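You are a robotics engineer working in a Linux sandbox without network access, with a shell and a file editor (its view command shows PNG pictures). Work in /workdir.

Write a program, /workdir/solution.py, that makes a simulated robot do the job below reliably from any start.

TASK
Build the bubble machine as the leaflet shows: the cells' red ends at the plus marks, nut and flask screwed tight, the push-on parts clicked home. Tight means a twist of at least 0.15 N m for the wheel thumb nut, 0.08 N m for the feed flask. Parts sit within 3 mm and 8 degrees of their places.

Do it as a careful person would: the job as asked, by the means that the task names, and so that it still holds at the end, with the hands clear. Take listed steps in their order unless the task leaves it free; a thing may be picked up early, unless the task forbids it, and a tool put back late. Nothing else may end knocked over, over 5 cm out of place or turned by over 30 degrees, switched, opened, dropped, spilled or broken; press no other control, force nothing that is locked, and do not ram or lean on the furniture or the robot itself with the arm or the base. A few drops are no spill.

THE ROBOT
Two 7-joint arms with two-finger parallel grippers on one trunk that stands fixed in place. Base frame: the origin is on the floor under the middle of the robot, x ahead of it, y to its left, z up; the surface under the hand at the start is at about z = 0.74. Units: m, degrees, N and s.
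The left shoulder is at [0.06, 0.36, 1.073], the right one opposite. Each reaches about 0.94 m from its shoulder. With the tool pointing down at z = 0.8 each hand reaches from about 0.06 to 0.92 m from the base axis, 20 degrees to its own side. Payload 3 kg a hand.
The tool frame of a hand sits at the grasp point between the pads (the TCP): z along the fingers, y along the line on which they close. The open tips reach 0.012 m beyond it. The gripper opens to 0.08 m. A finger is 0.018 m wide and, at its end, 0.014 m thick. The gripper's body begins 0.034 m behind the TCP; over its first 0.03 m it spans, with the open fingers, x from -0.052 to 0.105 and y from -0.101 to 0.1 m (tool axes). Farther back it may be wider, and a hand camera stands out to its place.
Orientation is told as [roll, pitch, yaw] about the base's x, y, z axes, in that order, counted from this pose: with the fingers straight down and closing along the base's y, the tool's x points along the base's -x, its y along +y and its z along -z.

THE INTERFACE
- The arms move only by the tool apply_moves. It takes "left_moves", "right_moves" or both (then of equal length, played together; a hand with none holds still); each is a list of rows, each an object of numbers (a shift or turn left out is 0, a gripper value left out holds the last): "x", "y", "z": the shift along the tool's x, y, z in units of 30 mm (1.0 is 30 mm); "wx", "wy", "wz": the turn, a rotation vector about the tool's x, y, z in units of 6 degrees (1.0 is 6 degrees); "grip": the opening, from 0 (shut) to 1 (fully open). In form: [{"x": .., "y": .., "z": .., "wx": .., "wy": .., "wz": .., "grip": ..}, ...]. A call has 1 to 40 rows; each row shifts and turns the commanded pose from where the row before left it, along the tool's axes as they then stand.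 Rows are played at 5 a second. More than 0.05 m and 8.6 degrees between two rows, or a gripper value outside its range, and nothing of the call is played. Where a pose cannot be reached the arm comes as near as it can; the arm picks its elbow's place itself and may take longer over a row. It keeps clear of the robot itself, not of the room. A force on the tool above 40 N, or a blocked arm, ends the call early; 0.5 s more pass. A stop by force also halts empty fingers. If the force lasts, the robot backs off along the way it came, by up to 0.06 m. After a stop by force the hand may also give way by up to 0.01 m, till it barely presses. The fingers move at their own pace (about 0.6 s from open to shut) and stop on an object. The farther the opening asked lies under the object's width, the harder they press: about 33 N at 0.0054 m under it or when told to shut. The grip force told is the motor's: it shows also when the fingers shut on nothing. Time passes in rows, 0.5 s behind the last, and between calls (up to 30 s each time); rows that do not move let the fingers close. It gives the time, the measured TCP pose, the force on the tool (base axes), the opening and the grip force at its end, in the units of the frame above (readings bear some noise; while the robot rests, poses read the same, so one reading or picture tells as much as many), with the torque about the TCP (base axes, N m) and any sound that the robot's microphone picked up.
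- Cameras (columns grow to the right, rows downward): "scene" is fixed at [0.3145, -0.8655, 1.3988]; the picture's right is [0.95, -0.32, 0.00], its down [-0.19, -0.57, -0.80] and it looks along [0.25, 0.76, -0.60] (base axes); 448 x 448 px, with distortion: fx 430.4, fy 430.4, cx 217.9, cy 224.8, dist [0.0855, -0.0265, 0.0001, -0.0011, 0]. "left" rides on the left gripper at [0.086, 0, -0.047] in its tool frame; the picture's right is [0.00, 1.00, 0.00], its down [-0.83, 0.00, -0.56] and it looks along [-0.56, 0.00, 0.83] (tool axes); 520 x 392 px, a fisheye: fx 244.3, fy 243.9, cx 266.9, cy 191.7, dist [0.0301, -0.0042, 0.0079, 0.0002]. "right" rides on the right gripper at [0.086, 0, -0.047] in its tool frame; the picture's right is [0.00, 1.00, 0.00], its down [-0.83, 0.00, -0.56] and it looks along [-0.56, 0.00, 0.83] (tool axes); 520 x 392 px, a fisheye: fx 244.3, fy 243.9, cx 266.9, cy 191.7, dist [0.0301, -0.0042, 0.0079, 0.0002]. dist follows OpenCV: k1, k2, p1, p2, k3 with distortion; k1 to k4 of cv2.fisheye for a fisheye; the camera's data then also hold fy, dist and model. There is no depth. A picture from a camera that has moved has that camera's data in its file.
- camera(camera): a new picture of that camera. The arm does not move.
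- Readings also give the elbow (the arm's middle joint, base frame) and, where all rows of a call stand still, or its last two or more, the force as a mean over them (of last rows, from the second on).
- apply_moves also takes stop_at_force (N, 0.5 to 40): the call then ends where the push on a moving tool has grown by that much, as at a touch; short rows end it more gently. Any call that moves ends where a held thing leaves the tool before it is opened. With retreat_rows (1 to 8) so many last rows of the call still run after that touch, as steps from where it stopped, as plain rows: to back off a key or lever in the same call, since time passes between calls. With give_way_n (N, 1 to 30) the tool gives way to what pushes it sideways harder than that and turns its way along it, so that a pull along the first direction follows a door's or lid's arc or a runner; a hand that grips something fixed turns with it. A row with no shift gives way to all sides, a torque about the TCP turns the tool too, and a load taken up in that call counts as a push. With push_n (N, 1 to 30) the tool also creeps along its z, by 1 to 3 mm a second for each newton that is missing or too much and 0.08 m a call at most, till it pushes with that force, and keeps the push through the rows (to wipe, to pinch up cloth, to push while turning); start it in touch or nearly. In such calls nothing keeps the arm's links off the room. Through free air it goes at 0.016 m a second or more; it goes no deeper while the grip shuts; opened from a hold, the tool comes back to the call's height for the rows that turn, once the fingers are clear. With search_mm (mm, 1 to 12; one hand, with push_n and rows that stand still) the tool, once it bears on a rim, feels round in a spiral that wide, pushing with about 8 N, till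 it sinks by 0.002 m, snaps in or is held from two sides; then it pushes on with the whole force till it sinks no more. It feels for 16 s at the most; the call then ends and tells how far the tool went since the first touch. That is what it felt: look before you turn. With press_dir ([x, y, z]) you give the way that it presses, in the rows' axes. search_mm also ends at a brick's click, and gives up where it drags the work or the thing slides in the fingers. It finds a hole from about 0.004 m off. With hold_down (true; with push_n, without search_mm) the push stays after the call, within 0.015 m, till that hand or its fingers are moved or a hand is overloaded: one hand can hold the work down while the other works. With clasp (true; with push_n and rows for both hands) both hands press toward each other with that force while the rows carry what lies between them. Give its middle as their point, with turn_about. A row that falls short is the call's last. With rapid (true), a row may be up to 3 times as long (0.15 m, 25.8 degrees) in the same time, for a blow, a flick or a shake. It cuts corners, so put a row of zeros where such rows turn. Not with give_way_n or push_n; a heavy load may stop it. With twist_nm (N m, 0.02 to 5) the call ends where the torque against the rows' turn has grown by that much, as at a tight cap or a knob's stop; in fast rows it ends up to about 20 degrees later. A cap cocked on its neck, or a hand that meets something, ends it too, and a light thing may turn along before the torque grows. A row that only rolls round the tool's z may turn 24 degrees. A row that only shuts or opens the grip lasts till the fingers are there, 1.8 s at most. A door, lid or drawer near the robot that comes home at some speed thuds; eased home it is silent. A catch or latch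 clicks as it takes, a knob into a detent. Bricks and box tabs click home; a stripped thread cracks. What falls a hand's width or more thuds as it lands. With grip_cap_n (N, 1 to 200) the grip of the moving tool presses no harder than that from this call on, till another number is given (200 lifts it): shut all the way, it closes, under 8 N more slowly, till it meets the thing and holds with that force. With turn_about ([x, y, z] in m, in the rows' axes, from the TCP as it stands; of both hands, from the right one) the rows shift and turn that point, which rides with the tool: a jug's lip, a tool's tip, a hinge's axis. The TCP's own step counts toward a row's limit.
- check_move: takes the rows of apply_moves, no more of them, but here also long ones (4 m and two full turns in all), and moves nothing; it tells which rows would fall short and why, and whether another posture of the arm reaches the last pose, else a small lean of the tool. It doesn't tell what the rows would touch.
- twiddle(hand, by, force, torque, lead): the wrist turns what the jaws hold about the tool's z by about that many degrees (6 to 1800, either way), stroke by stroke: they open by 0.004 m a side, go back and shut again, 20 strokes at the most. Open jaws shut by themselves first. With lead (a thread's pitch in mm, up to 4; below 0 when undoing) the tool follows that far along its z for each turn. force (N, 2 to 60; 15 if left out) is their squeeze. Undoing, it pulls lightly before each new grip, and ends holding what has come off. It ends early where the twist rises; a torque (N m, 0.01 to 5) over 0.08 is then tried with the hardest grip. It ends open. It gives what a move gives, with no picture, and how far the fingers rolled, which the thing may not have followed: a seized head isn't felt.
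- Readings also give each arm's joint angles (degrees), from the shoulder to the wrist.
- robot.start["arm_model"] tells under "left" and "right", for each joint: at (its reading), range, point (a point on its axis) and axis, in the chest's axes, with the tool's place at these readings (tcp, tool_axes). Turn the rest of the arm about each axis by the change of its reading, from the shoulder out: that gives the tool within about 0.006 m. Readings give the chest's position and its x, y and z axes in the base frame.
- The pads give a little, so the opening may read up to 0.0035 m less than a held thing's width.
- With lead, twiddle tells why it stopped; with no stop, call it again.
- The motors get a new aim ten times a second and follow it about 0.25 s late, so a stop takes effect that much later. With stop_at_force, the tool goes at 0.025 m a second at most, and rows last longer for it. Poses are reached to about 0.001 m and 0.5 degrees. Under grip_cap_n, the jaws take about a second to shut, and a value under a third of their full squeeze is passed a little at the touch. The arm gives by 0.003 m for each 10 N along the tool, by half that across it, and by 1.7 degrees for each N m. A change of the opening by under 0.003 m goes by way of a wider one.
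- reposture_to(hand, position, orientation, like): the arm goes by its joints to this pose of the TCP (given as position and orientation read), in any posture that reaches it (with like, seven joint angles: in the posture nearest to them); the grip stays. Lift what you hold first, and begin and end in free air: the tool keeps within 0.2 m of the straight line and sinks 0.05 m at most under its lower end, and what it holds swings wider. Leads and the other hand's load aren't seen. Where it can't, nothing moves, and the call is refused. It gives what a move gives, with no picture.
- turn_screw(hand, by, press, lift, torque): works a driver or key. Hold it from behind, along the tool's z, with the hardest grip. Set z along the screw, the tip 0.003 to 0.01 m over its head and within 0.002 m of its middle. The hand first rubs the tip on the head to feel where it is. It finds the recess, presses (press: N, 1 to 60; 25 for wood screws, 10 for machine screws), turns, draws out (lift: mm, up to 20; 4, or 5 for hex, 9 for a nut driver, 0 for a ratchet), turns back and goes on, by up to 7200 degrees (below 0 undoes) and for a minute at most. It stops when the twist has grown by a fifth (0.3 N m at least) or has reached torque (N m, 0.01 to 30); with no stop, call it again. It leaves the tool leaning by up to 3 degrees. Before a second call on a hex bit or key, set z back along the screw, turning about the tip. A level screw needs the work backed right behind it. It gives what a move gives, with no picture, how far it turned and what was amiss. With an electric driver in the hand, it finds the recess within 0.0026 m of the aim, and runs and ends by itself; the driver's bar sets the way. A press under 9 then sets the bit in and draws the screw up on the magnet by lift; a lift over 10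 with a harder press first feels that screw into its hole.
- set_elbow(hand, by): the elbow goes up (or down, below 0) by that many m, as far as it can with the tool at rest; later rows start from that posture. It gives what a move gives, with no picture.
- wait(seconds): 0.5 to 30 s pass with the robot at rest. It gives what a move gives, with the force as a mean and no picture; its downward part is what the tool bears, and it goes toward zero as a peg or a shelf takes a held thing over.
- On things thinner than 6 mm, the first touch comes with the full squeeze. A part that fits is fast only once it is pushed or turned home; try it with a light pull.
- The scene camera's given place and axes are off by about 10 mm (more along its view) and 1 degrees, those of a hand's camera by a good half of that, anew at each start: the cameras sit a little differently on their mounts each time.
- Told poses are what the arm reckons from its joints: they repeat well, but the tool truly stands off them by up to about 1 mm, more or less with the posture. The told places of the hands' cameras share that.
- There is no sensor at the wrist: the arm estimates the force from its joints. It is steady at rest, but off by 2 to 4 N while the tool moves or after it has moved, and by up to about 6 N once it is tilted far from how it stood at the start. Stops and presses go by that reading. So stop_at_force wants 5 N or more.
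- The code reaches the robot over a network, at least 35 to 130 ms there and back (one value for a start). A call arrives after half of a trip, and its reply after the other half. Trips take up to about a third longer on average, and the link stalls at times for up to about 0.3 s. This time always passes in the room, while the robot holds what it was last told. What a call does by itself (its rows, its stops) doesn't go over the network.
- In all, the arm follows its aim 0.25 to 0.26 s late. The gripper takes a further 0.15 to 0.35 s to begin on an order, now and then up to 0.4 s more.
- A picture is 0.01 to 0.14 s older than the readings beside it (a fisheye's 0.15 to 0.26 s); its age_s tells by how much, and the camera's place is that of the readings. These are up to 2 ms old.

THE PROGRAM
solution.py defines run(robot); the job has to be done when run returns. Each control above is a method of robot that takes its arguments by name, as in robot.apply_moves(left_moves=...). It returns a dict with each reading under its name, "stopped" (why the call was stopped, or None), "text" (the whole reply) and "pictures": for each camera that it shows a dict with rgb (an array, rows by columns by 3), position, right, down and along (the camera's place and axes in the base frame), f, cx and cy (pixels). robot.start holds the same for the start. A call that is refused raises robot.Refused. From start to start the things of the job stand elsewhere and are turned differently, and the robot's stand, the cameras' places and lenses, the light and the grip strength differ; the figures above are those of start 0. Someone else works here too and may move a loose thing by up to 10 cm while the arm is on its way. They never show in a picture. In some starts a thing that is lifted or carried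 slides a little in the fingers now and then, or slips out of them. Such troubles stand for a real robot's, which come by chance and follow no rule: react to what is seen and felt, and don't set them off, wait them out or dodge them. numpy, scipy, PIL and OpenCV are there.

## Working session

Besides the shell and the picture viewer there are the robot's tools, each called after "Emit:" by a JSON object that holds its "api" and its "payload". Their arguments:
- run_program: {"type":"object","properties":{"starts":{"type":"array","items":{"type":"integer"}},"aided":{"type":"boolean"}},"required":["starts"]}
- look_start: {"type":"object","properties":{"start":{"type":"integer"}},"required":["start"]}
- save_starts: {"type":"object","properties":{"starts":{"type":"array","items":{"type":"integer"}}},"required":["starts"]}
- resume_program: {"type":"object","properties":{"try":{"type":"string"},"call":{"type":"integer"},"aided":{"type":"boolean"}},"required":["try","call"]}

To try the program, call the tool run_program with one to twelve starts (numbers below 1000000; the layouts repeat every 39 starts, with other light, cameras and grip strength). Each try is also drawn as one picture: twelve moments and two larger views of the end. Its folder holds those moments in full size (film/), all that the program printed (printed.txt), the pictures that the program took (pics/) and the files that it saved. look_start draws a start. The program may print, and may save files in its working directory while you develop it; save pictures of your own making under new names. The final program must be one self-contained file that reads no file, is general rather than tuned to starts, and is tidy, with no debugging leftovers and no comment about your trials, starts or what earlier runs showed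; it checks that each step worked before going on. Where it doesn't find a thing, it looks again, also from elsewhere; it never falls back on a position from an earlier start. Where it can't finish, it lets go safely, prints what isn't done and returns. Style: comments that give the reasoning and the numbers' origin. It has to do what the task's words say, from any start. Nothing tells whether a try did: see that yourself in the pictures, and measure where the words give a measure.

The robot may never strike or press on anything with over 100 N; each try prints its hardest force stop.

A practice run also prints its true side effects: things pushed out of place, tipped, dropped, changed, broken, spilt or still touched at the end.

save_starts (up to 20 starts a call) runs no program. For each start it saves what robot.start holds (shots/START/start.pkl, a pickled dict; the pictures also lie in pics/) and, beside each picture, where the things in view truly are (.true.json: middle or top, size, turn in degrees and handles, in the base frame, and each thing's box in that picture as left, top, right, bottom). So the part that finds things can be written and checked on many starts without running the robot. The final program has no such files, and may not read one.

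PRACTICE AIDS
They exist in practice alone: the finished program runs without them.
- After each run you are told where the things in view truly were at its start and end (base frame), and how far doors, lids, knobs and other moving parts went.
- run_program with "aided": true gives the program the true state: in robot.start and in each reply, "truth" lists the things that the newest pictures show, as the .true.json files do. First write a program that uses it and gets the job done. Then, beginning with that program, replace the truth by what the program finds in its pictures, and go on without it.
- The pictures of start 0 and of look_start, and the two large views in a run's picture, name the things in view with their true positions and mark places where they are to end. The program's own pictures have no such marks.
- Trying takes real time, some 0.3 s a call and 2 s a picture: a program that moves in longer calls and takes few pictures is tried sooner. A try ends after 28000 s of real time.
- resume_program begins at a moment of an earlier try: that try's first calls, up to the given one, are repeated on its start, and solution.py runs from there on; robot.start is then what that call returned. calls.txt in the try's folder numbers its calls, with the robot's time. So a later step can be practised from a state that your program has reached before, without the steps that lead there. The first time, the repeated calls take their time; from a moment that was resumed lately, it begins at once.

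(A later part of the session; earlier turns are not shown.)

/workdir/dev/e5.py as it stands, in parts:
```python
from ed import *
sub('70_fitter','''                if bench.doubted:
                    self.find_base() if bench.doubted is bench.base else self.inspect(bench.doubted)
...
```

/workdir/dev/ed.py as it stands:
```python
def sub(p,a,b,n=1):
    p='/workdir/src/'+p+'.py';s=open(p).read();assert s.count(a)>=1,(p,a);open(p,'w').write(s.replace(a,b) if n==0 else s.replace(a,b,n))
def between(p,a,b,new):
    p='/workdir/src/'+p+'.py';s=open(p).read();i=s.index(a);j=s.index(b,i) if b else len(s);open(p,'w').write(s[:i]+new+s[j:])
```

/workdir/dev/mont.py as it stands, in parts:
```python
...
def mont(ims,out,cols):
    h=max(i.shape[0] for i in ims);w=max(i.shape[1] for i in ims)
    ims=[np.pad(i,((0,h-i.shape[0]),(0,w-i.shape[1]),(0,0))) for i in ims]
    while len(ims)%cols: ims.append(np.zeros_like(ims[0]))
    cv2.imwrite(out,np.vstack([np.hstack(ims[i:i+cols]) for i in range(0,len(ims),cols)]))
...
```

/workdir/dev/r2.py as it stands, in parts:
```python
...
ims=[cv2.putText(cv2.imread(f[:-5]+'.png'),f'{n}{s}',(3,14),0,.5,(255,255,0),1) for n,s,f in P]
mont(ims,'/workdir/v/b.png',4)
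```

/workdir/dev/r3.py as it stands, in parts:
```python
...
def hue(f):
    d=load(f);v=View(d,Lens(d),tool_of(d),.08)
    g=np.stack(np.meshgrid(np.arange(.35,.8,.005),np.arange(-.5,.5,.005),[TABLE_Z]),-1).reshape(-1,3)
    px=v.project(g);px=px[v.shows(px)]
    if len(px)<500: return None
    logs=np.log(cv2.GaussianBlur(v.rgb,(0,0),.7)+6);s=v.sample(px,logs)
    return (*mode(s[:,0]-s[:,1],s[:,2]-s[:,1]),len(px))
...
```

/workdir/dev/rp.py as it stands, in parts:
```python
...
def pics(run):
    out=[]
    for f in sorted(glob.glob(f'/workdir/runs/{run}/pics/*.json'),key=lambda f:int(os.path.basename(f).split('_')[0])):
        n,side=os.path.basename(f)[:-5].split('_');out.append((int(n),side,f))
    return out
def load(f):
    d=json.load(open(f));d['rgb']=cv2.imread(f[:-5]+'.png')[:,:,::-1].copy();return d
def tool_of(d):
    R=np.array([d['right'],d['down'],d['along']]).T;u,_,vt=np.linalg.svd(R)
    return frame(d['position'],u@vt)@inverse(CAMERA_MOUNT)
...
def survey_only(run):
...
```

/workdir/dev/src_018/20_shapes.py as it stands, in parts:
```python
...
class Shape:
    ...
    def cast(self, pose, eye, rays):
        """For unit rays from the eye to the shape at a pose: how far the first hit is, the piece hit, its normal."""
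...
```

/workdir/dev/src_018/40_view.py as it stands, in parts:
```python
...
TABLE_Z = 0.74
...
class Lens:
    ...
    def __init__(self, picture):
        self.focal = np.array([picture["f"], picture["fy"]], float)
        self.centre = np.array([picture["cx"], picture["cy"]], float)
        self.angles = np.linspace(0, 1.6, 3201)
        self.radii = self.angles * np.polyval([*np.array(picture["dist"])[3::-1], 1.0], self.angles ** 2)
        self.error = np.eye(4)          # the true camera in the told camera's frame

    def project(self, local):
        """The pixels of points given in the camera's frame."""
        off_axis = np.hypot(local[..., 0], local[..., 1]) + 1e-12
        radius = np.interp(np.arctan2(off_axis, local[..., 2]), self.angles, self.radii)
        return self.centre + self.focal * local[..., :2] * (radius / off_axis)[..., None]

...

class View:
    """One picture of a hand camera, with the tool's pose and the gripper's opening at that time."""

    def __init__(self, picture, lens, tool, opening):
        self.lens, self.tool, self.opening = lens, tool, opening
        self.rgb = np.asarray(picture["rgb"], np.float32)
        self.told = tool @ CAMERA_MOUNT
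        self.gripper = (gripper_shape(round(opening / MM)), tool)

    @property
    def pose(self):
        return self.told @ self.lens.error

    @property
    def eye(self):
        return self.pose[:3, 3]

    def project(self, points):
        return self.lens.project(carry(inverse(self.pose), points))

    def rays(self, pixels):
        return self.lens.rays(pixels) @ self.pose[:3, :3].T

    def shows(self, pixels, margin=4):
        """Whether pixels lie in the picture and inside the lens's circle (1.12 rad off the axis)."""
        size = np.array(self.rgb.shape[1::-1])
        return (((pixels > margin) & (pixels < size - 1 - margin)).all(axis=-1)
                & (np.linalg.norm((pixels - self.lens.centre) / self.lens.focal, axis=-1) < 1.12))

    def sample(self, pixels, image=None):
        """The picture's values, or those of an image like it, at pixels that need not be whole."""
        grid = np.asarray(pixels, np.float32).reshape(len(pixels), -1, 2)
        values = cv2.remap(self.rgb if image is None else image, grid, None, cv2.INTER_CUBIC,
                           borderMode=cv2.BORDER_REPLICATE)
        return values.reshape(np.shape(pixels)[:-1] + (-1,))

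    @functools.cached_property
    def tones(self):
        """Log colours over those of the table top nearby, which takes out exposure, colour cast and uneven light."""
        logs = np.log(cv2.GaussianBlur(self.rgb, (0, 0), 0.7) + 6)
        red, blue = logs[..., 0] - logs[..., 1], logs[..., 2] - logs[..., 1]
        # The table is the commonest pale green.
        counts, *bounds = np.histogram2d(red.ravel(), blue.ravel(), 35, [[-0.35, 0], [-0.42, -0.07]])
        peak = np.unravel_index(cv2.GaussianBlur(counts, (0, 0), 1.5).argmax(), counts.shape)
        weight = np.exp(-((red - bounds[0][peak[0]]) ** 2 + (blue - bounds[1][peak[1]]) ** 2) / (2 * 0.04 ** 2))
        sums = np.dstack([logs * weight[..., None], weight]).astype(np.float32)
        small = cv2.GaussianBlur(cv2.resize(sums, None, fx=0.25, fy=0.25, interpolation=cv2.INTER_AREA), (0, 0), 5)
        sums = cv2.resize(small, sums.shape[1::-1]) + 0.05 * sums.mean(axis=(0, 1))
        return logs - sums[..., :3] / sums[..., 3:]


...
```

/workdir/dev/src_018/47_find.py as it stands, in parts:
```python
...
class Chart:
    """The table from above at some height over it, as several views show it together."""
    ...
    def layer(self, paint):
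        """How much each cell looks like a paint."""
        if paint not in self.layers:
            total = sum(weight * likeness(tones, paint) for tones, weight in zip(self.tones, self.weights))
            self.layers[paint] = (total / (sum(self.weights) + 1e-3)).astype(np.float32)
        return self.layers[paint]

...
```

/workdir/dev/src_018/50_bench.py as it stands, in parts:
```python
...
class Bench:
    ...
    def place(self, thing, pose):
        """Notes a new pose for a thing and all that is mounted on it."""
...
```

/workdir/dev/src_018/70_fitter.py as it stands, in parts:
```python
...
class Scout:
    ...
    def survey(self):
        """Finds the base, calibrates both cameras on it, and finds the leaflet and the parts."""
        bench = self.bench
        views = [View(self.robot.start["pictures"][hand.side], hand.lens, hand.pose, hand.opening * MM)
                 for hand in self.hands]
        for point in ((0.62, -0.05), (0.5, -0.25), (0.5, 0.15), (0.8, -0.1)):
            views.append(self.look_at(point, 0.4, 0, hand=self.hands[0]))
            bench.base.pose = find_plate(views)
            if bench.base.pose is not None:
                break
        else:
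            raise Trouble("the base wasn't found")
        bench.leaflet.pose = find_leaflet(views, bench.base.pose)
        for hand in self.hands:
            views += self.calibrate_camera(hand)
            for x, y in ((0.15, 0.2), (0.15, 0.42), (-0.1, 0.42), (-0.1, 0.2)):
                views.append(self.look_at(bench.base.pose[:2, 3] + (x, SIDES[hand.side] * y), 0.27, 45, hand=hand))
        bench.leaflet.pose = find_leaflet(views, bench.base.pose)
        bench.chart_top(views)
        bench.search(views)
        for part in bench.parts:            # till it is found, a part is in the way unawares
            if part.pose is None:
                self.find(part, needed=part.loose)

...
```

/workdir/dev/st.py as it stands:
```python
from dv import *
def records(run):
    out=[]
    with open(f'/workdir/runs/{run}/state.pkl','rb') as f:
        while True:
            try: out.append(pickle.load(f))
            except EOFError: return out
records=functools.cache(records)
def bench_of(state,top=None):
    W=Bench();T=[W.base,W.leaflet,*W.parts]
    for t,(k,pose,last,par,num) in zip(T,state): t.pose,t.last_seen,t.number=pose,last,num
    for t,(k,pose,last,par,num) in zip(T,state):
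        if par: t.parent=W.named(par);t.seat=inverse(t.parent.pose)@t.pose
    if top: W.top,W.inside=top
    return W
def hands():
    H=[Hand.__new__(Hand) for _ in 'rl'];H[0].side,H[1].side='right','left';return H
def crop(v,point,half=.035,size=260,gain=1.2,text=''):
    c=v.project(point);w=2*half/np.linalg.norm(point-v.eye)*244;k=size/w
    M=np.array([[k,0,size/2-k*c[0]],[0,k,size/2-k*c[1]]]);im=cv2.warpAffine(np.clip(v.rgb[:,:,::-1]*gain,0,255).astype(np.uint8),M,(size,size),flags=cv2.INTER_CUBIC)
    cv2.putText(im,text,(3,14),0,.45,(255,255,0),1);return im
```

```bash
cd /workdir/dev; cat > r4.py <<'EOF'
from r3 import *
np.set_printoptions(precision=2,suppress=True)
def old(f):
    d=load(f);logs=np.log(cv2.GaussianBlur(d['rgb'].astype(np.float32),(0,0),.7)+6)
    return logs[...,0]-logs[...,1],logs[...,2]-logs[...,1]
for run in sorted(os.listdir('/workdir/runs')):
    if not run.startswith(('019','017')): continue
    P=pics(run)
    for side in ('right','left'):
        fs=[f for n,s,f in P if s==side];h0=np.array(hue(fs[0])[:2]);ds=[]
        for f in fs[1::3]:
            red,blue=old(f)
            counts,*b=np.histogram2d(red.ravel(),blue.ravel(),24,[[h0[0]-.12,h0[0]+.12],[h0[1]-.12,h0[1]+.12]])
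            pk=np.unravel_index(cv2.GaussianBlur(counts,(0,0),1.5).argmax(),counts.shape);ds.append(np.array([b[0][pk[0]],b[1][pk[1]]])-h0)
        ds=np.array(ds);print(run,side,h0,len(ds),ds.min(0),ds.max(0))
EOF
python r4.py
```

```text
017_start132 right [-0.06 -0.26] 17 [-0.02  0.  ] [0.01 0.02]
017_start132 left [-0.03 -0.27] 15 [-0.01  0.01] [0.02 0.03]
017_start136 right [-0.09 -0.2 ] 22 [0. 0.] [0.01 0.02]
017_start136 left [-0.15 -0.14] 21 [-0.01  0.  ] [0.02 0.02]
017_start137 right [-0.1  -0.15] 26 [-0.05 -0.03] [0.11 0.07]
017_start137 left [-0.17 -0.11] 17 [-0.06 -0.06] [0.02 0.07]
017_start140 right [-0.13 -0.17] 22 [-0.01 -0.01] [0.01 0.01]
017_start140 left [-0.14 -0.2 ] 15 [-0.01  0.  ] [0.02 0.03]
017_start141 right [-0.08 -0.25] 11 [-0.01  0.  ] [0.01 0.02]
017_start141 left [-0.13 -0.21] 21 [-0.01  0.  ] [0.01 0.03]
017_start142 right [-0.09 -0.16] 15 [ 0.   -0.01] [0.   0.02]
017_start142 left [-0.1  -0.15] 20 [-0.01  0.  ] [0.   0.02]
017_start143 right [-0.13 -0.15] 19 [ 0.   -0.01] [0.02 0.02]
017_start143 left [-0.15 -0.14] 11 [-0.01  0.  ] [0.01 0.01]
017_start144 right [-0.08 -0.19] 16 [ 0.   -0.01] [0.02 0.01]
017_start144 left [-0.07 -0.21] 17 [0. 0.] [0.01 0.01]
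017_start145 right [-0.06 -0.28] 15 [-0.01  0.  ] [0.01 0.01]
017_start145 left [-0.07 -0.28] 21 [ 0.   -0.01] [0.02 0.01]
017_start148 right [-0.09 -0.19] 16 [-0.01 -0.01] [0.01 0.01]
017_start148 left [-0.08 -0.19] 16 [0. 0.] [0.01 0.02]
017_start149 right [-0.18 -0.13] 29 [-0.01  0.  ] [0.02 0.02]
017_start149 left [-0.17 -0.13] 7 [0. 0.] [0.01 0.02]
017_start151 right [-0.12 -0.19] 18 [0. 0.] [0.01 0.01]
017_start151 left [-0.14 -0.15] 13 [ 0.   -0.01] [0.02 0.01]
019_start152 right [-0.16 -0.09] 13 [-0.01  0.  ] [0.01 0.02]
019_start152 left [-0.15 -0.11] 17 [-0.01  0.01] [0.01 0.04]
019_start153 right [-0.15 -0.2 ] 27 [0. 0.] [0.02 0.02]
019_start153 left [-0.1  -0.21] 9 [-0.01 -0.01] [0.01 0.01]
019_start154 right [-0.18 -0.13] 23 [-0.01 -0.01] [0.01 0.02]
019_start154 left [-0.15 -0.15] 10 [-0.04  0.  ] [0.   0.09]
019_start155 right [-0.18 -0.09] 18 [ 0.   -0.01] [0.01 0.01]
019_start155 left [-0.15 -0.11] 14 [-0.01  0.  ] [0.01 0.02]
019_start156 right [-0.12 -0.18] 18 [-0.01 -0.01] [0.   0.01]
019_start156 left [-0.13 -0.17] 15 [-0.01 -0.01] [0.   0.01]
019_start157 right [-0.12 -0.14] 16 [-0.01 -0.01] [0.   0.01]
019_start157 left [-0.13 -0.14] 17 [ 0.   -0.01] [0.02 0.01]
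019_start165 right [ 0.06 -0.28] 39 [ 0.   -0.01] [0.02 0.01]
019_start165 left [-0.09 -0.2 ] 35 [ 0.   -0.01] [0.02 0.02]
019_start170 right [-0.11 -0.15] 17 [-0.01 -0.01] [0.   0.01]
019_start170 left [-0.14 -0.16] 15 [0. 0.] [0.02 0.02]
019_start177 right [-0.14 -0.14] 25 [-0.01 -0.01] [0.01 0.02]
019_start177 left [-0.15 -0.14] 8 [-0.01 -0.01] [0.01 0.03]
019_start179 right [-0.1  -0.24] 18 [-0.02  0.  ] [0.02 0.03]
019_start179 left [-0.09 -0.24] 16 [-0.02 -0.01] [0.02 0.03]
019_start180 right [-0.15 -0.18] 18 [-0.01 -0.02] [0. 0.]
019_start180 left [-0.08 -0.23] 23 [-0.01 -0.02] [0.01 0.02]
019_start182 right [-0.13 -0.18] 31 [-0.01 -0.01] [0.01 0.01]
019_start182 left [-0.13 -0.16] 19 [-0.01  0.  ] [0.01 0.02]
```

```bash
cd /workdir; cat > /tmp/e1.py <<'EOF'
from ed import *
sub('40_view','''        self.error = np.eye(4)          # the true camera in the told camera's frame
''','''        self.error = np.eye(4)          # the true camera in the told camera's frame
        self.table_hue = None           # that of the table top, in this camera's colour cast
''')
sub('40_view','''class View:
''','''def hues_of(logs):
    """The hues of log colours: red and blue over green."""
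    return logs[..., ::2] - logs[..., 1:2]


def commonest_hue(logs, least, span):
    """The commonest hue among log colours, from a least one up over a span. Under 14 of 255 there is no hue to tell."""
    bounds = np.column_stack([least, np.add(least, span)])
    counts, *bins = np.histogram2d(*hues_of(logs[logs[..., 1] > 3]).T, round(span / 0.01), bounds)
    peak = np.unravel_index(cv2.GaussianBlur(counts, (0, 0), 1.5).argmax(), counts.shape)
    return np.array([bins[0][peak[0]], bins[1][peak[1]]])


class View:
''')
between('40_view','''    @functools.cached_property
    def tones(self):''','''        sums = np.dstack(''','''    @property
    def logs(self):
        return np.log(cv2.GaussianBlur(self.rgb, (0, 0), 0.7) + 6)

    def gauge_cast(self):
        """Notes the table top's hue for this camera: the commonest of all in the work area, whatever the cast."""
        pixels = self.project(np.stack(np.meshgrid(np.arange(0.35, 0.8, 0.005), np.arange(-0.5, 0.5, 0.005), TABLE_Z),
                                       axis=-1).reshape(-1, 3))
        self.lens.table_hue = commonest_hue(self.sample(pixels[self.shows(pixels)], self.logs), (-0.8, -0.8), 1.6)

    @functools.cached_property
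    def tones(self):
        """Log colours over those of the table top nearby, which takes out exposure, colour cast and uneven light."""
        # Lamps shift the table's hue a little from place to place. Grey things, 0.17 bluer, are left out.
        logs = self.logs
        table = commonest_hue(logs, self.lens.table_hue - 0.2, 0.32)
        weight = np.exp(-((hues_of(logs) - table) ** 2).sum(axis=-1) / (2 * 0.04 ** 2))
''')
sub('70_fitter','''                 for hand in self.hands]
        for point in''','''                 for hand in self.hands]
        for view in views:
            view.gauge_cast()
        for point in''')
EOF
cat dev/ed.py; PYTHONPATH=/workdir/dev python /tmp/e1.py; sed -n 28,100p src/40_view.py
```

```text
def sub(p,a,b,n=1):
    p='/workdir/src/'+p+'.py';s=open(p).read();assert s.count(a)>=1,(p,a);open(p,'w').write(s.replace(a,b) if n==0 else s.replace(a,b,n))
def between(p,a,b,new):
    p='/workdir/src/'+p+'.py';s=open(p).read();i=s.index(a);j=s.index(b,i) if b else len(s);open(p,'w').write(s[:i]+new+s[j:])
        angle = np.interp(radius, self.radii, self.angles)
        return np.concatenate([flat / radius * np.sin(angle), np.cos(angle)], axis=-1)


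def hues_of(logs):
    """The hues of log colours: red and blue over green."""
    return logs[..., ::2] - logs[..., 1:2]


def commonest_hue(logs, least, span):
    """The commonest hue among log colours, from a least one up over a span. Under 14 of 255 there is no hue to tell."""
    bounds = np.column_stack([least, np.add(least, span)])
    counts, *bins = np.histogram2d(*hues_of(logs[logs[..., 1] > 3]).T, round(span / 0.01), bounds)
    peak = np.unravel_index(cv2.GaussianBlur(counts, (0, 0), 1.5).argmax(), counts.shape)
    return np.array([bins[0][peak[0]], bins[1][peak[1]]])


class View:
    """One picture of a hand camera, with the tool's pose and the gripper's opening at that time."""

    def __init__(self, picture, lens, tool, opening):
        self.lens, self.tool, self.opening = lens, tool, opening
        self.rgb = np.asarray(picture["rgb"], np.float32)
        self.told = tool @ CAMERA_MOUNT
        self.gripper = (gripper_shape(round(opening / MM)), tool)

    @property
    def pose(self):
        return self.told @ self.lens.error

    @property
    def eye(self):
        return self.pose[:3, 3]

    def project(self, points):
        return self.lens.project(carry(inverse(self.pose), points))

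    def rays(self, pixels):
        return self.lens.rays(pixels) @ self.pose[:3, :3].T

    def shows(self, pixels, margin=4):
        """Whether pixels lie in the picture and inside the lens's circle (1.12 rad off the axis)."""
        size = np.array(self.rgb.shape[1::-1])
        return (((pixels > margin) & (pixels < size - 1 - margin)).all(axis=-1)
                & (np.linalg.norm((pixels - self.lens.centre) / self.lens.focal, axis=-1) < 1.12))

    def sample(self, pixels, image=None):
        """The picture's values, or those of an image like it, at pixels that need not be whole."""
        grid = np.asarray(pixels, np.float32).reshape(len(pixels), -1, 2)
        values = cv2.remap(self.rgb if image is None else image, grid, None, cv2.INTER_CUBIC,
                           borderMode=cv2.BORDER_REPLICATE)
        return values.reshape(np.shape(pixels)[:-1] + (-1,))

    @property
    def logs(self):
        return np.log(cv2.GaussianBlur(self.rgb, (0, 0), 0.7) + 6)

    def gauge_cast(self):
        """Notes the table top's hue for this camera: the commonest of all in the work area, whatever the cast."""
        pixels = self.project(np.stack(np.meshgrid(np.arange(0.35, 0.8, 0.005), np.arange(-0.5, 0.5, 0.005), TABLE_Z),
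                                       axis=-1).reshape(-1, 3))
        self.lens.table_hue = commonest_hue(self.sample(pixels[self.shows(pixels)], self.logs), (-0.8, -0.8), 1.6)

    def tones(self):
        """Log colours over those of the table top nearby, which takes out exposure, colour cast and uneven light."""
        # Lamps shift the table's hue a little from place to place. Grey things, 0.17 bluer, are left out.
        logs = self.logs
        table = commonest_hue(logs, self.lens.table_hue - 0.2, 0.32)
        weight = np.exp(-((hues_of(logs) - table) ** 2).sum(axis=-1) / (2 * 0.04 ** 2))
        sums = np.dstack([logs * weight[..., None], weight]).astype(np.float32)
        small = cv2.GaussianBlur(cv2.resize(sums, None, fx=0.25, fy=0.25, interpolation=cv2.INTER_AREA), (0, 0), 5)
        sums = cv2.resize(small, sums.shape[1::-1]) + 0.05 * sums.mean(axis=(0, 1))
```

```bash
cd /workdir; cat runs/019_start182/printed.txt; cat src/65_plan.py
```

```text
the drip dish isn't where it was; trying again
Stopped: the feed arm couldn't be mounted
Not in place: feed flask, feed arm.
# ---------------------------------------------------------------- planning

FINGERTIPS = 12.0           # mm beyond the TCP
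# The plays, in mm, by which the fingers open wider than a part, best first: to take a part its place is known to a mm
# or two, to leave it exactly.
TAKING, LEAVING = (22, 14, 8), (14, 9, 5)
DETOUR = 10.0               # the cost of setting a part down on the way; the same as that of only 1.2 mm of room
DEAD_END = 20 * DETOUR      # and that of a place from which no way on is known


@functools.lru_cache
def hand_boxes(width, opening):
    """The hand in mm as boxes that run back without end: x from and to, |y| from and to, and the foremost z.

    The fingers' boxes cover their way from the opening to the width of what they close on. Then come the body, its
    plug, the camera on its stalk, the flange and the last joint.
    """
    return np.array([(-9, 9, width / 2, opening / 2 + 14.5, FINGERTIPS), (-10, 10, width / 2, opening / 2 + 19, -7),
                     (-11, 11, width / 2, opening / 2 + 27, -13), (-23, 23, 0, 104, -34), (-32, 32, 0, 104, -66),
                     (-53, -23, 0, 17, -44), (23, 70, 0, 8, -62), (68, 105, 0, 17, -47), (-48, 48, 0, 48, -103),
                     (-90, 90, 0, 90, -150)], float)


def room(tool, points, width=0.0, opening=FULL_OPENING):
    """How many mm the hand keeps from the points as it comes in along its own z; below 0 it would hit them."""
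    local = carry(inverse(tool), points) / MM
    local = local[(local[:, 2] < FINGERTIPS + 0.5) & (abs(local[:, :2]) < 150).all(axis=1)]
    x, y, z = local[:, :1], abs(local[:, 1:2]), local[:, 2:]
    x0, x1, y0, y1, z1 = hand_boxes(width, opening).T
    out = np.stack([np.maximum(x0 - x, x - x1), np.maximum(np.where(y0 > 0, y0, -99) - y, y - y1), z - z1])
    return float((np.linalg.norm(np.maximum(out, 0), axis=0) + np.minimum(out.max(axis=0), 0)).min(initial=45))


def over_table(tool, opening):
    """How many mm the hand's lowest corner is over the table."""
    x0, x1, _, y, z = hand_boxes(0, opening).T
    up_x, up_y, up_z, height = tool[2]
    return (height - TABLE_Z) / MM + (np.minimum(up_x * x0, up_x * x1) - abs(up_y) * y + up_z * z).min()


@dataclasses.dataclass(eq=False)
class Stop:
    """A pose of the tool where it takes or leaves a part, with the opening there and the loose parts in the way."""

    cost: float
    tool: np.ndarray
    opening: float = 0.0
    room: float = 0.0               # mm
    blockers: tuple = ()


@dataclasses.dataclass(eq=False)
class Grasp:
    """A way to hold a part, and how the part is set on the table from there."""

    hold: np.ndarray                # the part's pose in the tool's frame
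    width: float
    released: np.ndarray = None     # its pose over the origin as it is let go, which may lean,
    rest: np.ndarray = None         # and as it then comes to lie
    cost: float = 0.0


@dataclasses.dataclass(eq=False)
class Errand:
    """A way to carry a part: by which hand, how it is held, from where, and to which seat or place on the table."""

    hand: Hand
    part: Thing
    grasp: Grasp
    take: Stop
    leave: Stop
    number: int = None          # the seat's number in its step; None for the table

    @property
    def end(self):
        return self.leave.tool @ self.grasp.hold

    @property
    def cost(self):
        return self.take.cost + self.leave.cost + DETOUR * (self.number is None)

    @property
    def blockers(self):
        return self.take.blockers + self.leave.blockers


def by_cost(options):
    """The options that will do, cheapest first."""
    return sorted((option for option in options if option.cost < math.inf), key=lambda option: option.cost)


@functools.cache
def repeats(kind):
    """The turns about its own z that leave a part as it was. A cell's would roll the hand over, so it has none."""
    step = 360 if kind == "cell" else KINDS[kind].repeat or 15
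    return np.array([upright(0, 0, 0, yaw) for yaw in range(0, 360, step)])


def usable(tool):
    """Whether the hand leans by no more than 62 degrees: beyond that the wrist would come down among the things."""
    return tool[2, 2] < -0.47


def pinches(shape, axes, pitches):
    """Where the fingers hold a shape as they close along the y of some axes: (tool's pose in its frame, width, cost).

    They need two faces square to the pads and opposite each other, and must pass nothing wider on their way in.
    """
    half, far = int(shape.radius / MM) + 12, 100
    x, z = np.meshgrid(*[np.arange(-half, half + 1) * MM] * 2)
    # Maps of a mm a cell: how far the shape stands out toward each finger, and its width where it can be held.
    maps, square = [], True
    for way in (axes[:, 1], -axes[:, 1]):
        rays = unit(np.outer(x, axes[:, 0]) + np.outer(z, axes[:, 2]) - far * way)
        depth, _, normal = shape.cast(np.eye(4), shape.middle + far * way, rays)
        maps.append(np.maximum((far - depth) / MM, -99))
        square &= abs(normal @ way) > 0.985
    maps.append(np.where(square & (sum(maps) < FULL_OPENING - TAKING[-1]), sum(maps), -99))
    maps = np.stack(maps, axis=-1).reshape(*x.shape, 3).astype(np.float32)
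    for pitch in pitches:
        turned = cv2.warpAffine(maps, cv2.getRotationMatrix2D((half, half), -pitch, 1), x.shape,
                                flags=cv2.INTER_NEAREST, borderMode=cv2.BORDER_REPLICATE)
        # What lies in the way of fingers that go 2 mm astray; and the palm is 34 mm behind the TCP.
        out = cv2.dilate(turned, np.ones((48, 23)), anchor=(11, 33))
        deepest = np.argmax(turned[..., 0].max(axis=1) > -99) + 32
        for bite in (1, 3, 6, 12):          # by how many mm the hold lies inside the pads' edges
            side = 9 - min(bite + 1, 6)
            widths = cv2.dilate(turned[..., 2], np.ones((21 - bite, 2 * side + 1)), anchor=(side, 8))
            holds = ((widths > 2) & (widths > out[..., 0] + out[..., 1] - 1))[:deepest + 1]
            holds[:, (np.arange(x.shape[1]) - half) % 5 > 0] = False
            for row, column in np.argwhere(holds[1:] & ~holds[:-1]) + (1, 0):
                at = np.array([column - half, (out[row, column, 0] - out[row, column, 1]) / 2, row - half])
                # Held far from its middle or by something thin, a part may swing round in the fingers.
                width = round(widths[row, column])
                cost = 8 / bite + math.hypot(at[0], at[2] + FINGERTIPS - bite) / 40 + 6 / width
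                yield frame(shape.middle, axes @ turn("y", pitch)) @ frame(at * MM), width, cost


def releases(name, across):
    """The ways to let a part go on the table with the fingers closed along one of its axes: (cost, released, rest).

    It may lean about that axis and fall to rest by itself. The share of its toppling angle that is safe grows with
    that angle, since a tall part would swing over to its other side where a flat one just falls flat.
    """
    kind, shape, options = KINDS[name], SHAPES[name], []
    for (rank, (lean, roll)), half in itertools.product(enumerate(kind.rests), (0, 180)):
        rest = resting(name, (lean, roll + half), 0, 0, 0)
        if half and kind.repeat not in (0, 180) or abs(rest[2, :3] @ across) > 0.2:
            continue
        options.append((2 * DETOUR * rank, rest, rest))
        for side in (-1, 1):
            poses = [rest @ nudge(np.r_[0, 0, 0, side * math.radians(angle) * across]) for angle in range(91)]
            # It falls back for as long as leaning lifts its middle; the first 5 degrees pass over the model's bumps.
            heights = [np.mean(z) - np.min(z) for z in (carry(pose, shape.skin)[:, 2] for pose in poses)]
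            topples = 5 + np.argmax(np.diff(heights[5:], append=0) < 0)
            safe = topples ** 2 // 90
            for angle in (*range(safe, 3, -7), *range(safe + 7, topples, 7)):
                released = raised(poses[angle], TABLE_Z - carry(poses[angle], shape.skin)[:, 2].min())
                options.append((2 * DETOUR * rank + 1 + angle / 15 + 5 * DETOUR * (angle > safe), released, rest))
    return sorted(options, key=lambda option: option[0])


@functools.cache
def relay_grasps(name):
    """All the grasps from which a part can be set on the table, each with its best way to do that."""
    grasps, period = [], 360 // len(repeats(name))
    ways = [(turn("z", yaw), 360) for yaw in range(0, period, 15)] + [(turn("x", roll), period) for roll in (90, -90)]
    for axes, pitches in ways:
        options = releases(name, axes[:, 1])
        for tool, width, cost in pinches(SHAPES[name], axes, np.arange(0, pitches, 7.5) if options else ()):
            for more, released, rest in options:
                if usable(released @ tool) and over_table(released @ tool, width + LEAVING[-1]) > 1:
                    grasps.append(Grasp(inverse(tool), width, released, rest, cost + more))
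                    break
    return by_cost(grasps)


class Planner:
    """Finds the ways to carry one part among the other things, in the end to one of its numbered seats."""

    def __init__(self, hands, bench, part, seats=None, foresee=False):
        """With foresee, the machine is taken to be built as far as it will be at the part's turn."""
        self.hands, self.bench, self.part, self.kind = hands, bench, part, KINDS[part.kind]
        self.machine = bench.machine(part.kind)
        self.heed(bench.things([part]))
        seats = seats or dict(enumerate(ghost.pose for ghost in self.machine if ghost.kind == part.kind))
        # A part that has dropped into a seat stays there: pulled by its far end, it would jam and lift what it sits on.
        self.caught = {number: seat for number, seat in seats.items()
                       if part.pose is not None and caught_in(part.kind, part.pose, seat)}
        seats = self.caught or seats
        # The ways to finish: by which hand, with which grasp, at which Stop and seat. The hand is upright then.
        self.endings, rest = [], resting(part.kind, self.kind.rests[0], 0, 0, 0)
        for hand, yaw, number in itertools.product(hands, self.kind.across, seats):
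            tool = frame(np.array(self.kind.grip) * MM, rest[:3, :3].T @ turn("z", yaw) @ HAND_DOWN)
            grasp = Grasp(inverse(tool), self.kind.width, rest, rest)
            leave = self.best_stop(hand, seats[number], grasp, LEAVING)
            if leave.cost < math.inf:
                self.endings.append((hand, grasp, leave, number))
        if foresee:
            self.heed(bench.things([part]) + self.machine)

    def heed(self, things):
        """Notes the things that are in the way, each with its middle and the points of its surface."""
        self.others = [(thing, thing.middle, carry(thing.pose, thing.shape.skin)) for thing in things]
        self.cloud = np.concatenate([points for _, _, points in self.others])

    def rate(self, hand, tool, width, plays):
        """A pose as a Stop with the best of the plays. Its cost grows as the room shrinks toward the errors of a mm."""
        best = Stop(math.inf, tool)
        if over_table(tool, width + plays[-1]) <= 1 or (strain := hand.strain(tool)) == math.inf:
            return best
        # What has gone wrong once is tried another way, if there is one.
        strain += DETOUR / 2 * sum(off < 8 * MM and turned < 25 for off, turned in
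                                   (gap(tool, failure) for failure in self.bench.failures))
        near = [(thing, points) for thing, middle, points in self.others
                if np.linalg.norm(middle - tool[:3, 3]) < 0.2 + thing.shape.radius]
        wrist = min(45, hand.wrist_room(tool, self.cloud))
        for rank, play in enumerate(plays):
            opening = min(width + play, FULL_OPENING)
            if strain + rank < best.cost and over_table(tool, opening) > 1:
                rooms = {thing: room(tool, points, width, opening) for thing, points in near}
                blockers = tuple(thing for thing in rooms if thing.loose and rooms[thing] < 2)
                free = min([wrist, *(rooms[thing] for thing in rooms if thing not in blockers)])
                cost = strain + rank + 12 / free + DETOUR * len(blockers) if free > 0.8 else math.inf
                if cost < best.cost:
                    best = Stop(cost, tool, opening, free, blockers)
        return best

    def tools(self, pose, grasp):
        """The tool's poses for a grasp on the part, with that turned in any way that leaves it the same."""
        return [tool for tool in pose @ repeats(self.part.kind) @ inverse(grasp.hold) if usable(tool)]

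    def best_stop(self, hand, pose, grasp, plays):
        """The cheapest Stop for a grasp on the part at a pose; its cost is endless where there is none."""
        stops = by_cost(self.rate(hand, tool, grasp.width, plays) for tool in self.tools(pose, grasp))
        return stops[0] if stops else Stop(math.inf, pose @ inverse(grasp.hold))

    def mountings(self):
        """The errands that take the part straight to a seat."""
        plays = LEAVING if self.caught else TAKING
        for hand, grasp, leave, number in self.endings:
            yield Errand(hand, self.part, grasp, self.best_stop(hand, self.part.pose, grasp, plays), leave, number)

    def spots(self, hand, count=8):
        """The best (cost, point) to set the part down: with room and table round it, in reach now and at its turn.

        The hand's body passes over what is lower than 44 mm, and needs 115 mm beside what is taller.
        """
        top, radius = self.bench.top, self.part.shape.radius
        cloud = np.concatenate([self.cloud, *(carry(ghost.pose, ghost.shape.skin) for ghost in self.machine)])
        tall = cloud[(cloud[:, 2] > TABLE_Z + 0.044) | (self.part.shape.high[2] > 0.051)]
        near, near_tall = (KDTree(points[:, :2]).query(top[:, :2])[0] for points in (cloud, tall))
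        out = {one: np.linalg.norm((top - SHOULDERS[one.side])[:, :2], axis=1) for one in self.hands}
        far = np.maximum(out[hand], np.min([out[one] for one, *_ in self.endings or [(hand,)]], axis=0))
        way = np.linalg.norm(top - self.part.middle, axis=1)
        costs = (100 * np.maximum(0, radius + 0.04 - near) + 60 * np.maximum(0, 0.115 - near_tall)
                 + 100 * np.maximum(0, far - 0.75) + 50 * np.maximum(0, 0.12 - self.bench.inside) + 2 * way)
        costs[(near < radius + 0.012) | (way < 0.05)] = math.inf
        while count and costs.min() < math.inf:
            point, count = top[costs.argmin()], count - 1
            yield costs.min(), point
            costs[np.linalg.norm(top - point, axis=1) < 0.05] = math.inf

    def sequels(self, rest):
        """The ways to take the part up again from a rest over the origin: (cost of what follows, hand, tool's pose)."""
        relays = ((2 * DETOUR + grasp.cost, hand, tool) for grasp in relay_grasps(self.part.kind)
                  for tool in self.tools(rest, grasp) if over_table(tool, grasp.width + TAKING[-1]) > 1
                  for hand in self.hands)
        endings = [(leave.cost, hand, tool) for hand, grasp, leave, _ in self.endings
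                   for tool in self.tools(rest, grasp)]
        return [*endings, *itertools.islice(relays, 16)]

    def set_down(self, hand, grasp, take):
        """The best errand that sets the part down at a free spot from one grasp."""
        sequels, best = self.sequels(grasp.rest), Stop(math.inf, take.tool)
        least = min([DEAD_END, *(more for more, _, _ in sequels)])
        for (cost, (x, y, _)), yaw in itertools.product(self.spots(hand), range(0, 360, 30)):
            place = upright(x, y, 0, yaw)
            leave = self.rate(hand, place @ grasp.released @ inverse(grasp.hold), grasp.width, LEAVING)
            if not leave.blockers and leave.cost + cost + least < best.cost:
                leave.cost += cost + min([DEAD_END, *(more + one.strain(place @ tool) for more, one, tool in sequels)])
                best = min(best, leave, key=lambda stop: stop.cost)
        return Errand(hand, self.part, grasp, take, best)

    def relays(self, count=4):
        """The errands that set the part down elsewhere, from each hand's best few grasps that aren't alike."""
        for hand in self.hands:
            takes = []
            for grasp in relay_grasps(self.part.kind):
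                if len(takes) >= count and takes[count - 1][0].cost < grasp.cost + 2:
                    break
                take = self.best_stop(hand, self.part.pose, grasp, TAKING)
                if take.cost < math.inf:
                    take.cost += grasp.cost + (180 - lean_of(take.tool)) / 25 + DEAD_END * bool(self.caught)
                    alike = [entry for entry in takes if gap(entry[0].tool, take.tool)[1] < 12]
                    if all(take.cost < other.cost for other, _ in alike):
                        takes = sorted([(take, grasp), *(entry for entry in takes if entry not in alike)],
                                       key=lambda entry: entry[0].cost)
            for take, grasp in takes[:count]:
                yield self.set_down(hand, grasp, take)


def first_free(errands, hands, bench):
    """The cheapest errand with nothing in its way, or one that clears the way for it; None if there is neither."""
    @functools.cache
    def clearings(blocker):
        return by_cost(errand for errand in Planner(hands, bench, blocker).relays() if not errand.blockers)

    for errand in by_cost(errands):
        if all(map(clearings, errand.blockers)):
            return clearings(errand.blockers[0])[0] if errand.blockers else errand
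    return None


def next_errand(hands, bench, parts, seats=None):
    """What to do next to get one of some like parts onto one of some seats, or else just elsewhere; or None.

    A part that lies too far out or on its side is first set down elsewhere, and so is one that stands in the way.
    """
    planners = [Planner(hands, bench, part, seats) for part in parts if part.pose is not None]
    errands = by_cost(errand for planner in planners if seats for errand in planner.mountings())
    if all(errand.take.cost > DETOUR for errand in errands):
        errands += [errand for planner in planners for errand in planner.relays()]
    return first_free(errands, hands, bench)


def in_shadow(hands, bench):
    """The parts that lie so near the machine that no hand could take them at their turn, when it has grown."""
    wheel_row = carry(bench.base.pose, np.array([(x, WHEEL_ROW, 0) for x in (MOTOR_AT, 0, POST_AT)]) * MM)
    return [part for part in bench.things()
            if part.loose and np.linalg.norm(wheel_row - part.middle, axis=1).min() < 0.22
            and not by_cost(Planner(hands, bench, part, foresee=True).mountings())]
```

```bash
cd /workdir/dev; cat > r5.py <<'EOF'
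from rp import *
run=sys.argv[1]
S=survey_only(run)
B=S.bench
for t in [B.base,B.leaflet,*B.parts]: print(t.kind, None if t.pose is None else np.round(t.middle,3), t.last_seen)
pickle.dump([(v.n,v.rgb.astype(np.uint8),v.tool,v.lens.error,v.lens.table_hue) for v in S.seen],open(f'/tmp/sv_{run}.pkl','wb'))
ch=Chart(S.seen,0);L=ch.layer('table');im=cv2.cvtColor((L*255).astype(np.uint8),cv2.COLOR_GRAY2BGR)
for p,i in zip(B.top,B.inside):
    a,b=np.round((p-ch.points[0,0])[:2]/ch.STEP).astype(int);im[a,b]=(0,0,255) if i>.12 else (255,0,0)
cv2.imwrite(f'/workdir/v/top_{run}.png',cv2.resize(im[::-1,::-1],None,fx=3,fy=3,interpolation=cv2.INTER_NEAREST))
EOF
(python r5.py 019_start165 > /tmp/o165 2>&1 &) ; time python r5.py 019_start182; sleep 3; cat /tmp/o165
```

```text
base [ 0.736 -0.064  0.793] None
leaflet [ 1.044 -0.044  0.882] None
hub [ 0.762 -0.286  0.749] None
cover [0.608 0.    0.75 ] None
rack [0.616 0.168 0.745] None
stand [0.865 0.041 0.749] None
duct [0.809 0.184 0.768] None
dish [0.607 0.369 0.753] None
nut [ 0.792 -0.425  0.748] None
gearbox [0.731 0.209 0.786] None
wick [0.861 0.261 0.767] None
flask [0.888 0.136 0.77 ] None
fan [0.849 0.368 0.752] None
wand [ 0.871 -0.046  0.747] None
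wand [ 0.875 -0.161  0.747] None
wand [ 0.67  -0.385  0.747] None
wand [ 0.659 -0.272  0.747] None
wand [ 0.567 -0.315  0.747] None
wand [ 0.58  -0.128  0.747] None
cell [0.57  0.261 0.747] None
cell [0.534 0.097 0.747] None
arm [ 0.898 -0.297  0.748] None
knob [ 0.546 -0.032  0.749] None
motor [0.619 0.255 0.759] None
base [ 0.501 -0.091  0.794] None
leaflet [ 0.868 -0.067  0.882] None
hub [ 0.721 -0.204  0.749] None
cover [ 0.376 -0.034  0.75 ] None
rack [0.405 0.105 0.745] None
stand [ 0.666 -0.011  0.749] None
duct [0.711 0.184 0.768] None
dish [0.596 0.169 0.753] None
nut [ 0.557 -0.333  0.748] None
gearbox [0.53  0.324 0.786] None
wick [0.577 0.098 0.767] None
flask [0.66  0.075 0.77 ] None
fan [0.439 0.355 0.752] None
wand [ 0.544 -0.455  0.747] None
wand [ 0.533 -0.542  0.747] None
wand [ 0.409 -0.31   0.747] None
wand [ 0.375 -0.174  0.747] None
wand [ 0.342 -0.322  0.747] None
wand [ 0.374 -0.413  0.747] None
cell [0.528 0.135 0.747] None
cell [0.36  0.087 0.752] None
arm [ 0.76  -0.388  0.748] None
knob [ 0.617 -0.225  0.749] None
motor [0.388 0.228 0.759] None
real	0m31.535s
user	0m30.167s
sys	0m0.800s
```

View /workdir/v/top_019_start182.png

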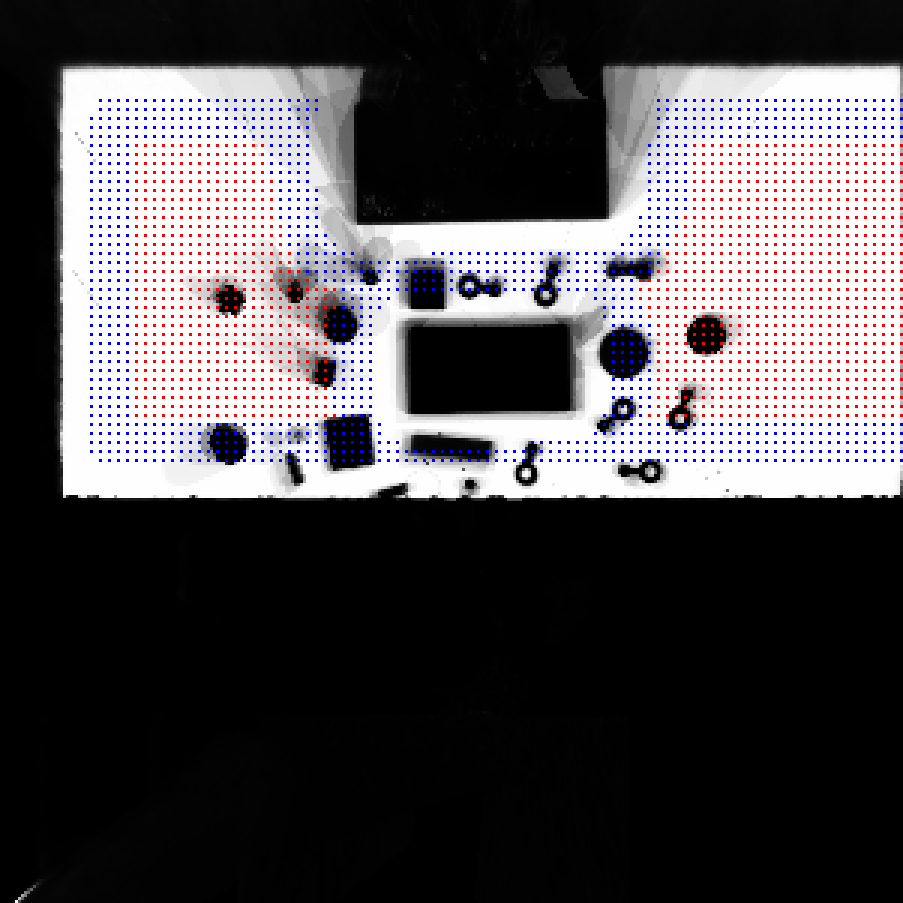

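```bash
cd /workdir/dev; cat > r6.py <<'EOF'
from rp import *
P=[p for p in pics('019_start182') if p[1]!='scene']
sel=[]
for i,(n,s,f) in enumerate(P):
    T=tool_of(load(f))
    if T[1,3]<-.55 and T[2,3]<.9: print(n,s,T[:3,3].round(3));sel.append(i)
ims=[cv2.putText(cv2.imread(f[:-5]+'.png'),f'{n}{s}',(3,14),0,.5,(255,255,0),1) for n,s,f in P[sel[0]-1:sel[0]+5]]
mont(ims,'/workdir/v/b.png',3)
print([n for n,s,f in P[sel[0]-1:sel[0]+5]])
EOF
python r6.py
```

```text
191 right [ 0.719 -0.555  0.834]
227 right [ 0.648 -0.668  0.794]
257 right [ 0.655 -0.773  0.793]
265 right [ 0.719 -0.555  0.862]
534 right [ 0.651 -0.675  0.799]
544 right [ 0.467 -0.609  0.855]
548 right [ 0.462 -0.606  0.855]
552 right [ 0.466 -0.602  0.856]
566 right [ 0.65  -0.674  0.8  ]
[180, 191, 200, 207, 217, 227]
```

View /workdir/v/b.png

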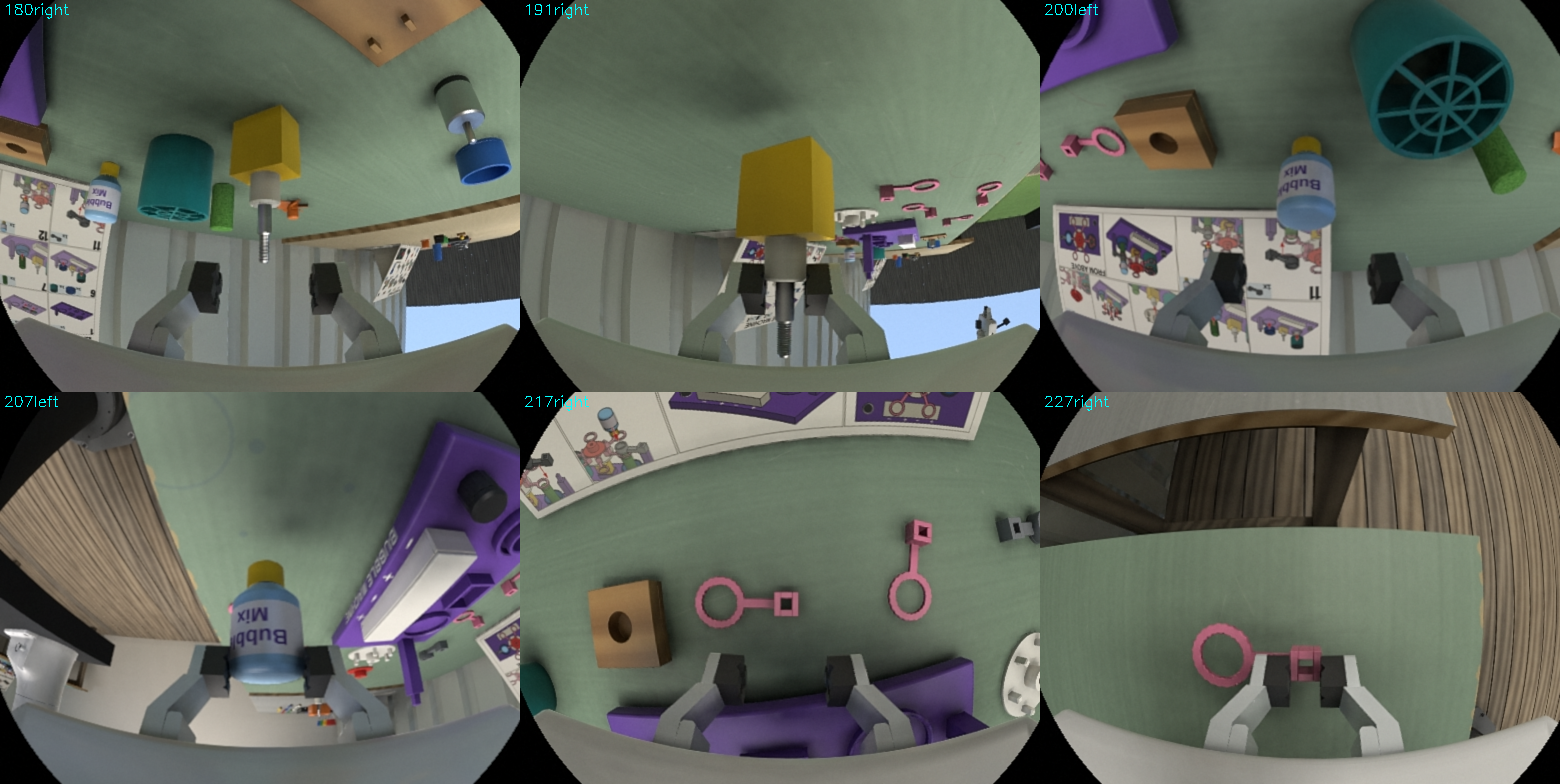

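View /workdir/runs/019_start182/pics/257_right.png

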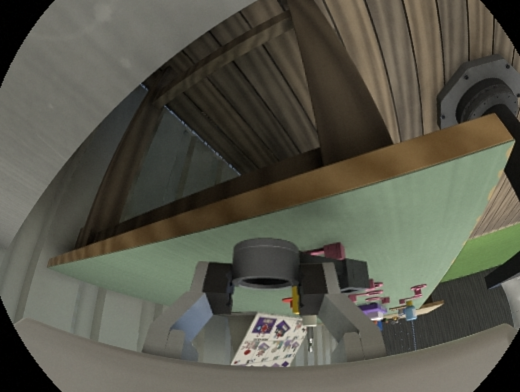

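```bash
cd /workdir; sed -n 250,266p runs/019_start182/calls.txt | cut -c1-200; sed -n 110,182p src/40_view.py | head -10; grep -n "class Patch" -A28 src/*.py | cut -c1-160
```

```text
250 527.9 s apply_moves
251 529.5 s apply_moves
252 534.0 s apply_moves
253 535.0 s apply_moves
254 536.1 s wait
255 536.2 s camera
256 537.8 s apply_moves
257 540.0 s apply_moves
258 541.2 s apply_moves
259 542.8 s apply_moves
260 543.9 s wait
261 544.0 s camera
262 547.2 s apply_moves
263 550.0 s apply_moves
264 551.1 s wait
265 551.2 s camera
266 553.0 s apply_moves
    *colour, darker, lighter = PAINTS[paint]
    hue, level = np.array(colour, np.float32) - np.float32(np.mean(colour)), np.mean(colour)
    brightness = tones.mean(axis=-1)
    hues, strength = tones - brightness[..., None], float(np.linalg.norm(hue))
    share = np.clip(hues @ hue / max(strength ** 2, 1e-9), 0.7, 1.3)
    slack = 0.07 if paint == "steel" else 0.035 + 0.11 * strength           # steel takes on the hue of the room
    miss = ((hues - share[..., None] * hue) ** 2).sum(axis=-1) / slack ** 2
    miss += ((brightness - np.clip(brightness, level - darker, level + lighter)) / 0.15) ** 2
    return (1 - likeness(tones, "table") if paint == "steel" else 1) / (1 + miss ** 2)

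src/45_fit.py:7:class Patch:
src/45_fit.py-8-    """A level square of the scene as one view shows it, on a grid that all views share."""
src/45_fit.py-9-
src/45_fit.py-10-    def __init__(self, view, middle, cells, step, hiding=()):
src/45_fit.py-11-        line = np.arange(-cells, cells + 1) * step
src/45_fit.py-12-        self.points = middle + np.stack([*np.meshgrid(line, line, indexing="ij"), np.zeros((len(line),) * 2)], axis=-1)
src/45_fit.py-13-        self.eye, self.rays = view.eye, unit(self.points - view.eye)
src/45_fit.py-14-        pixels = view.project(self.points)
src/45_fit.py-15-        self.tones = view.sample(pixels, view.tones)
src/45_fit.py-16-        self.depth, owner, *_ = (values.reshape(pixels.shape[:2] + values.shape[1:]) for values in
src/45_fit.py-17-                                 cast_scene([view.gripper, *hiding], self.eye, self.rays.reshape(-1, 3)))
src/45_fit.py-18-        self.depth[owner < 0] = np.inf
src/45_fit.py-19-        self.seen = view.shows(pixels) & (owner != 0)
src/45_fit.py-20-        self.table = likeness(self.tones, "table")
src/45_fit.py-21-
src/45_fit.py-22-
src/45_fit.py-23-def match(views, shape, poses, span, hiding=()):
src/45_fit.py-24-    """Slides each of some poses over the table by up to span and returns the best (score, pose).
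src/45_fit.py-25-
src/45_fit.py-26-    The score is the share of the outline's inside that has the shape's paints, less what shows bare table there and
src/45_fit.py-27-    what spills over into a rim around it: near 1 for a true find, under a half for a false one.
src/45_fit.py-28-    """
src/45_fit.py-29-    step = max(1.2 * MM, shape.radius / 28)
src/45_fit.py-30-    middle = np.mean([carry(pose, shape.middle) for pose in poses], axis=0)
src/45_fit.py-31-    height = max(np.ptp(carry(pose, shape.crease_points)[:, 2]) for pose in poses)
src/45_fit.py-32-    slide, paints = math.ceil(span / step), sorted(set(shape.paints) - {"mirror"})
src/45_fit.py-33-    codes = np.array([paints.index(paint) if paint in paints else -1 for paint in shape.paints] + [-1])
src/45_fit.py-34-    gains = np.zeros((len(poses), 2 * slide + 1, 2 * slide + 1))
src/45_fit.py-35-    areas, whole = np.zeros_like(gains), np.zeros(len(poses))
```

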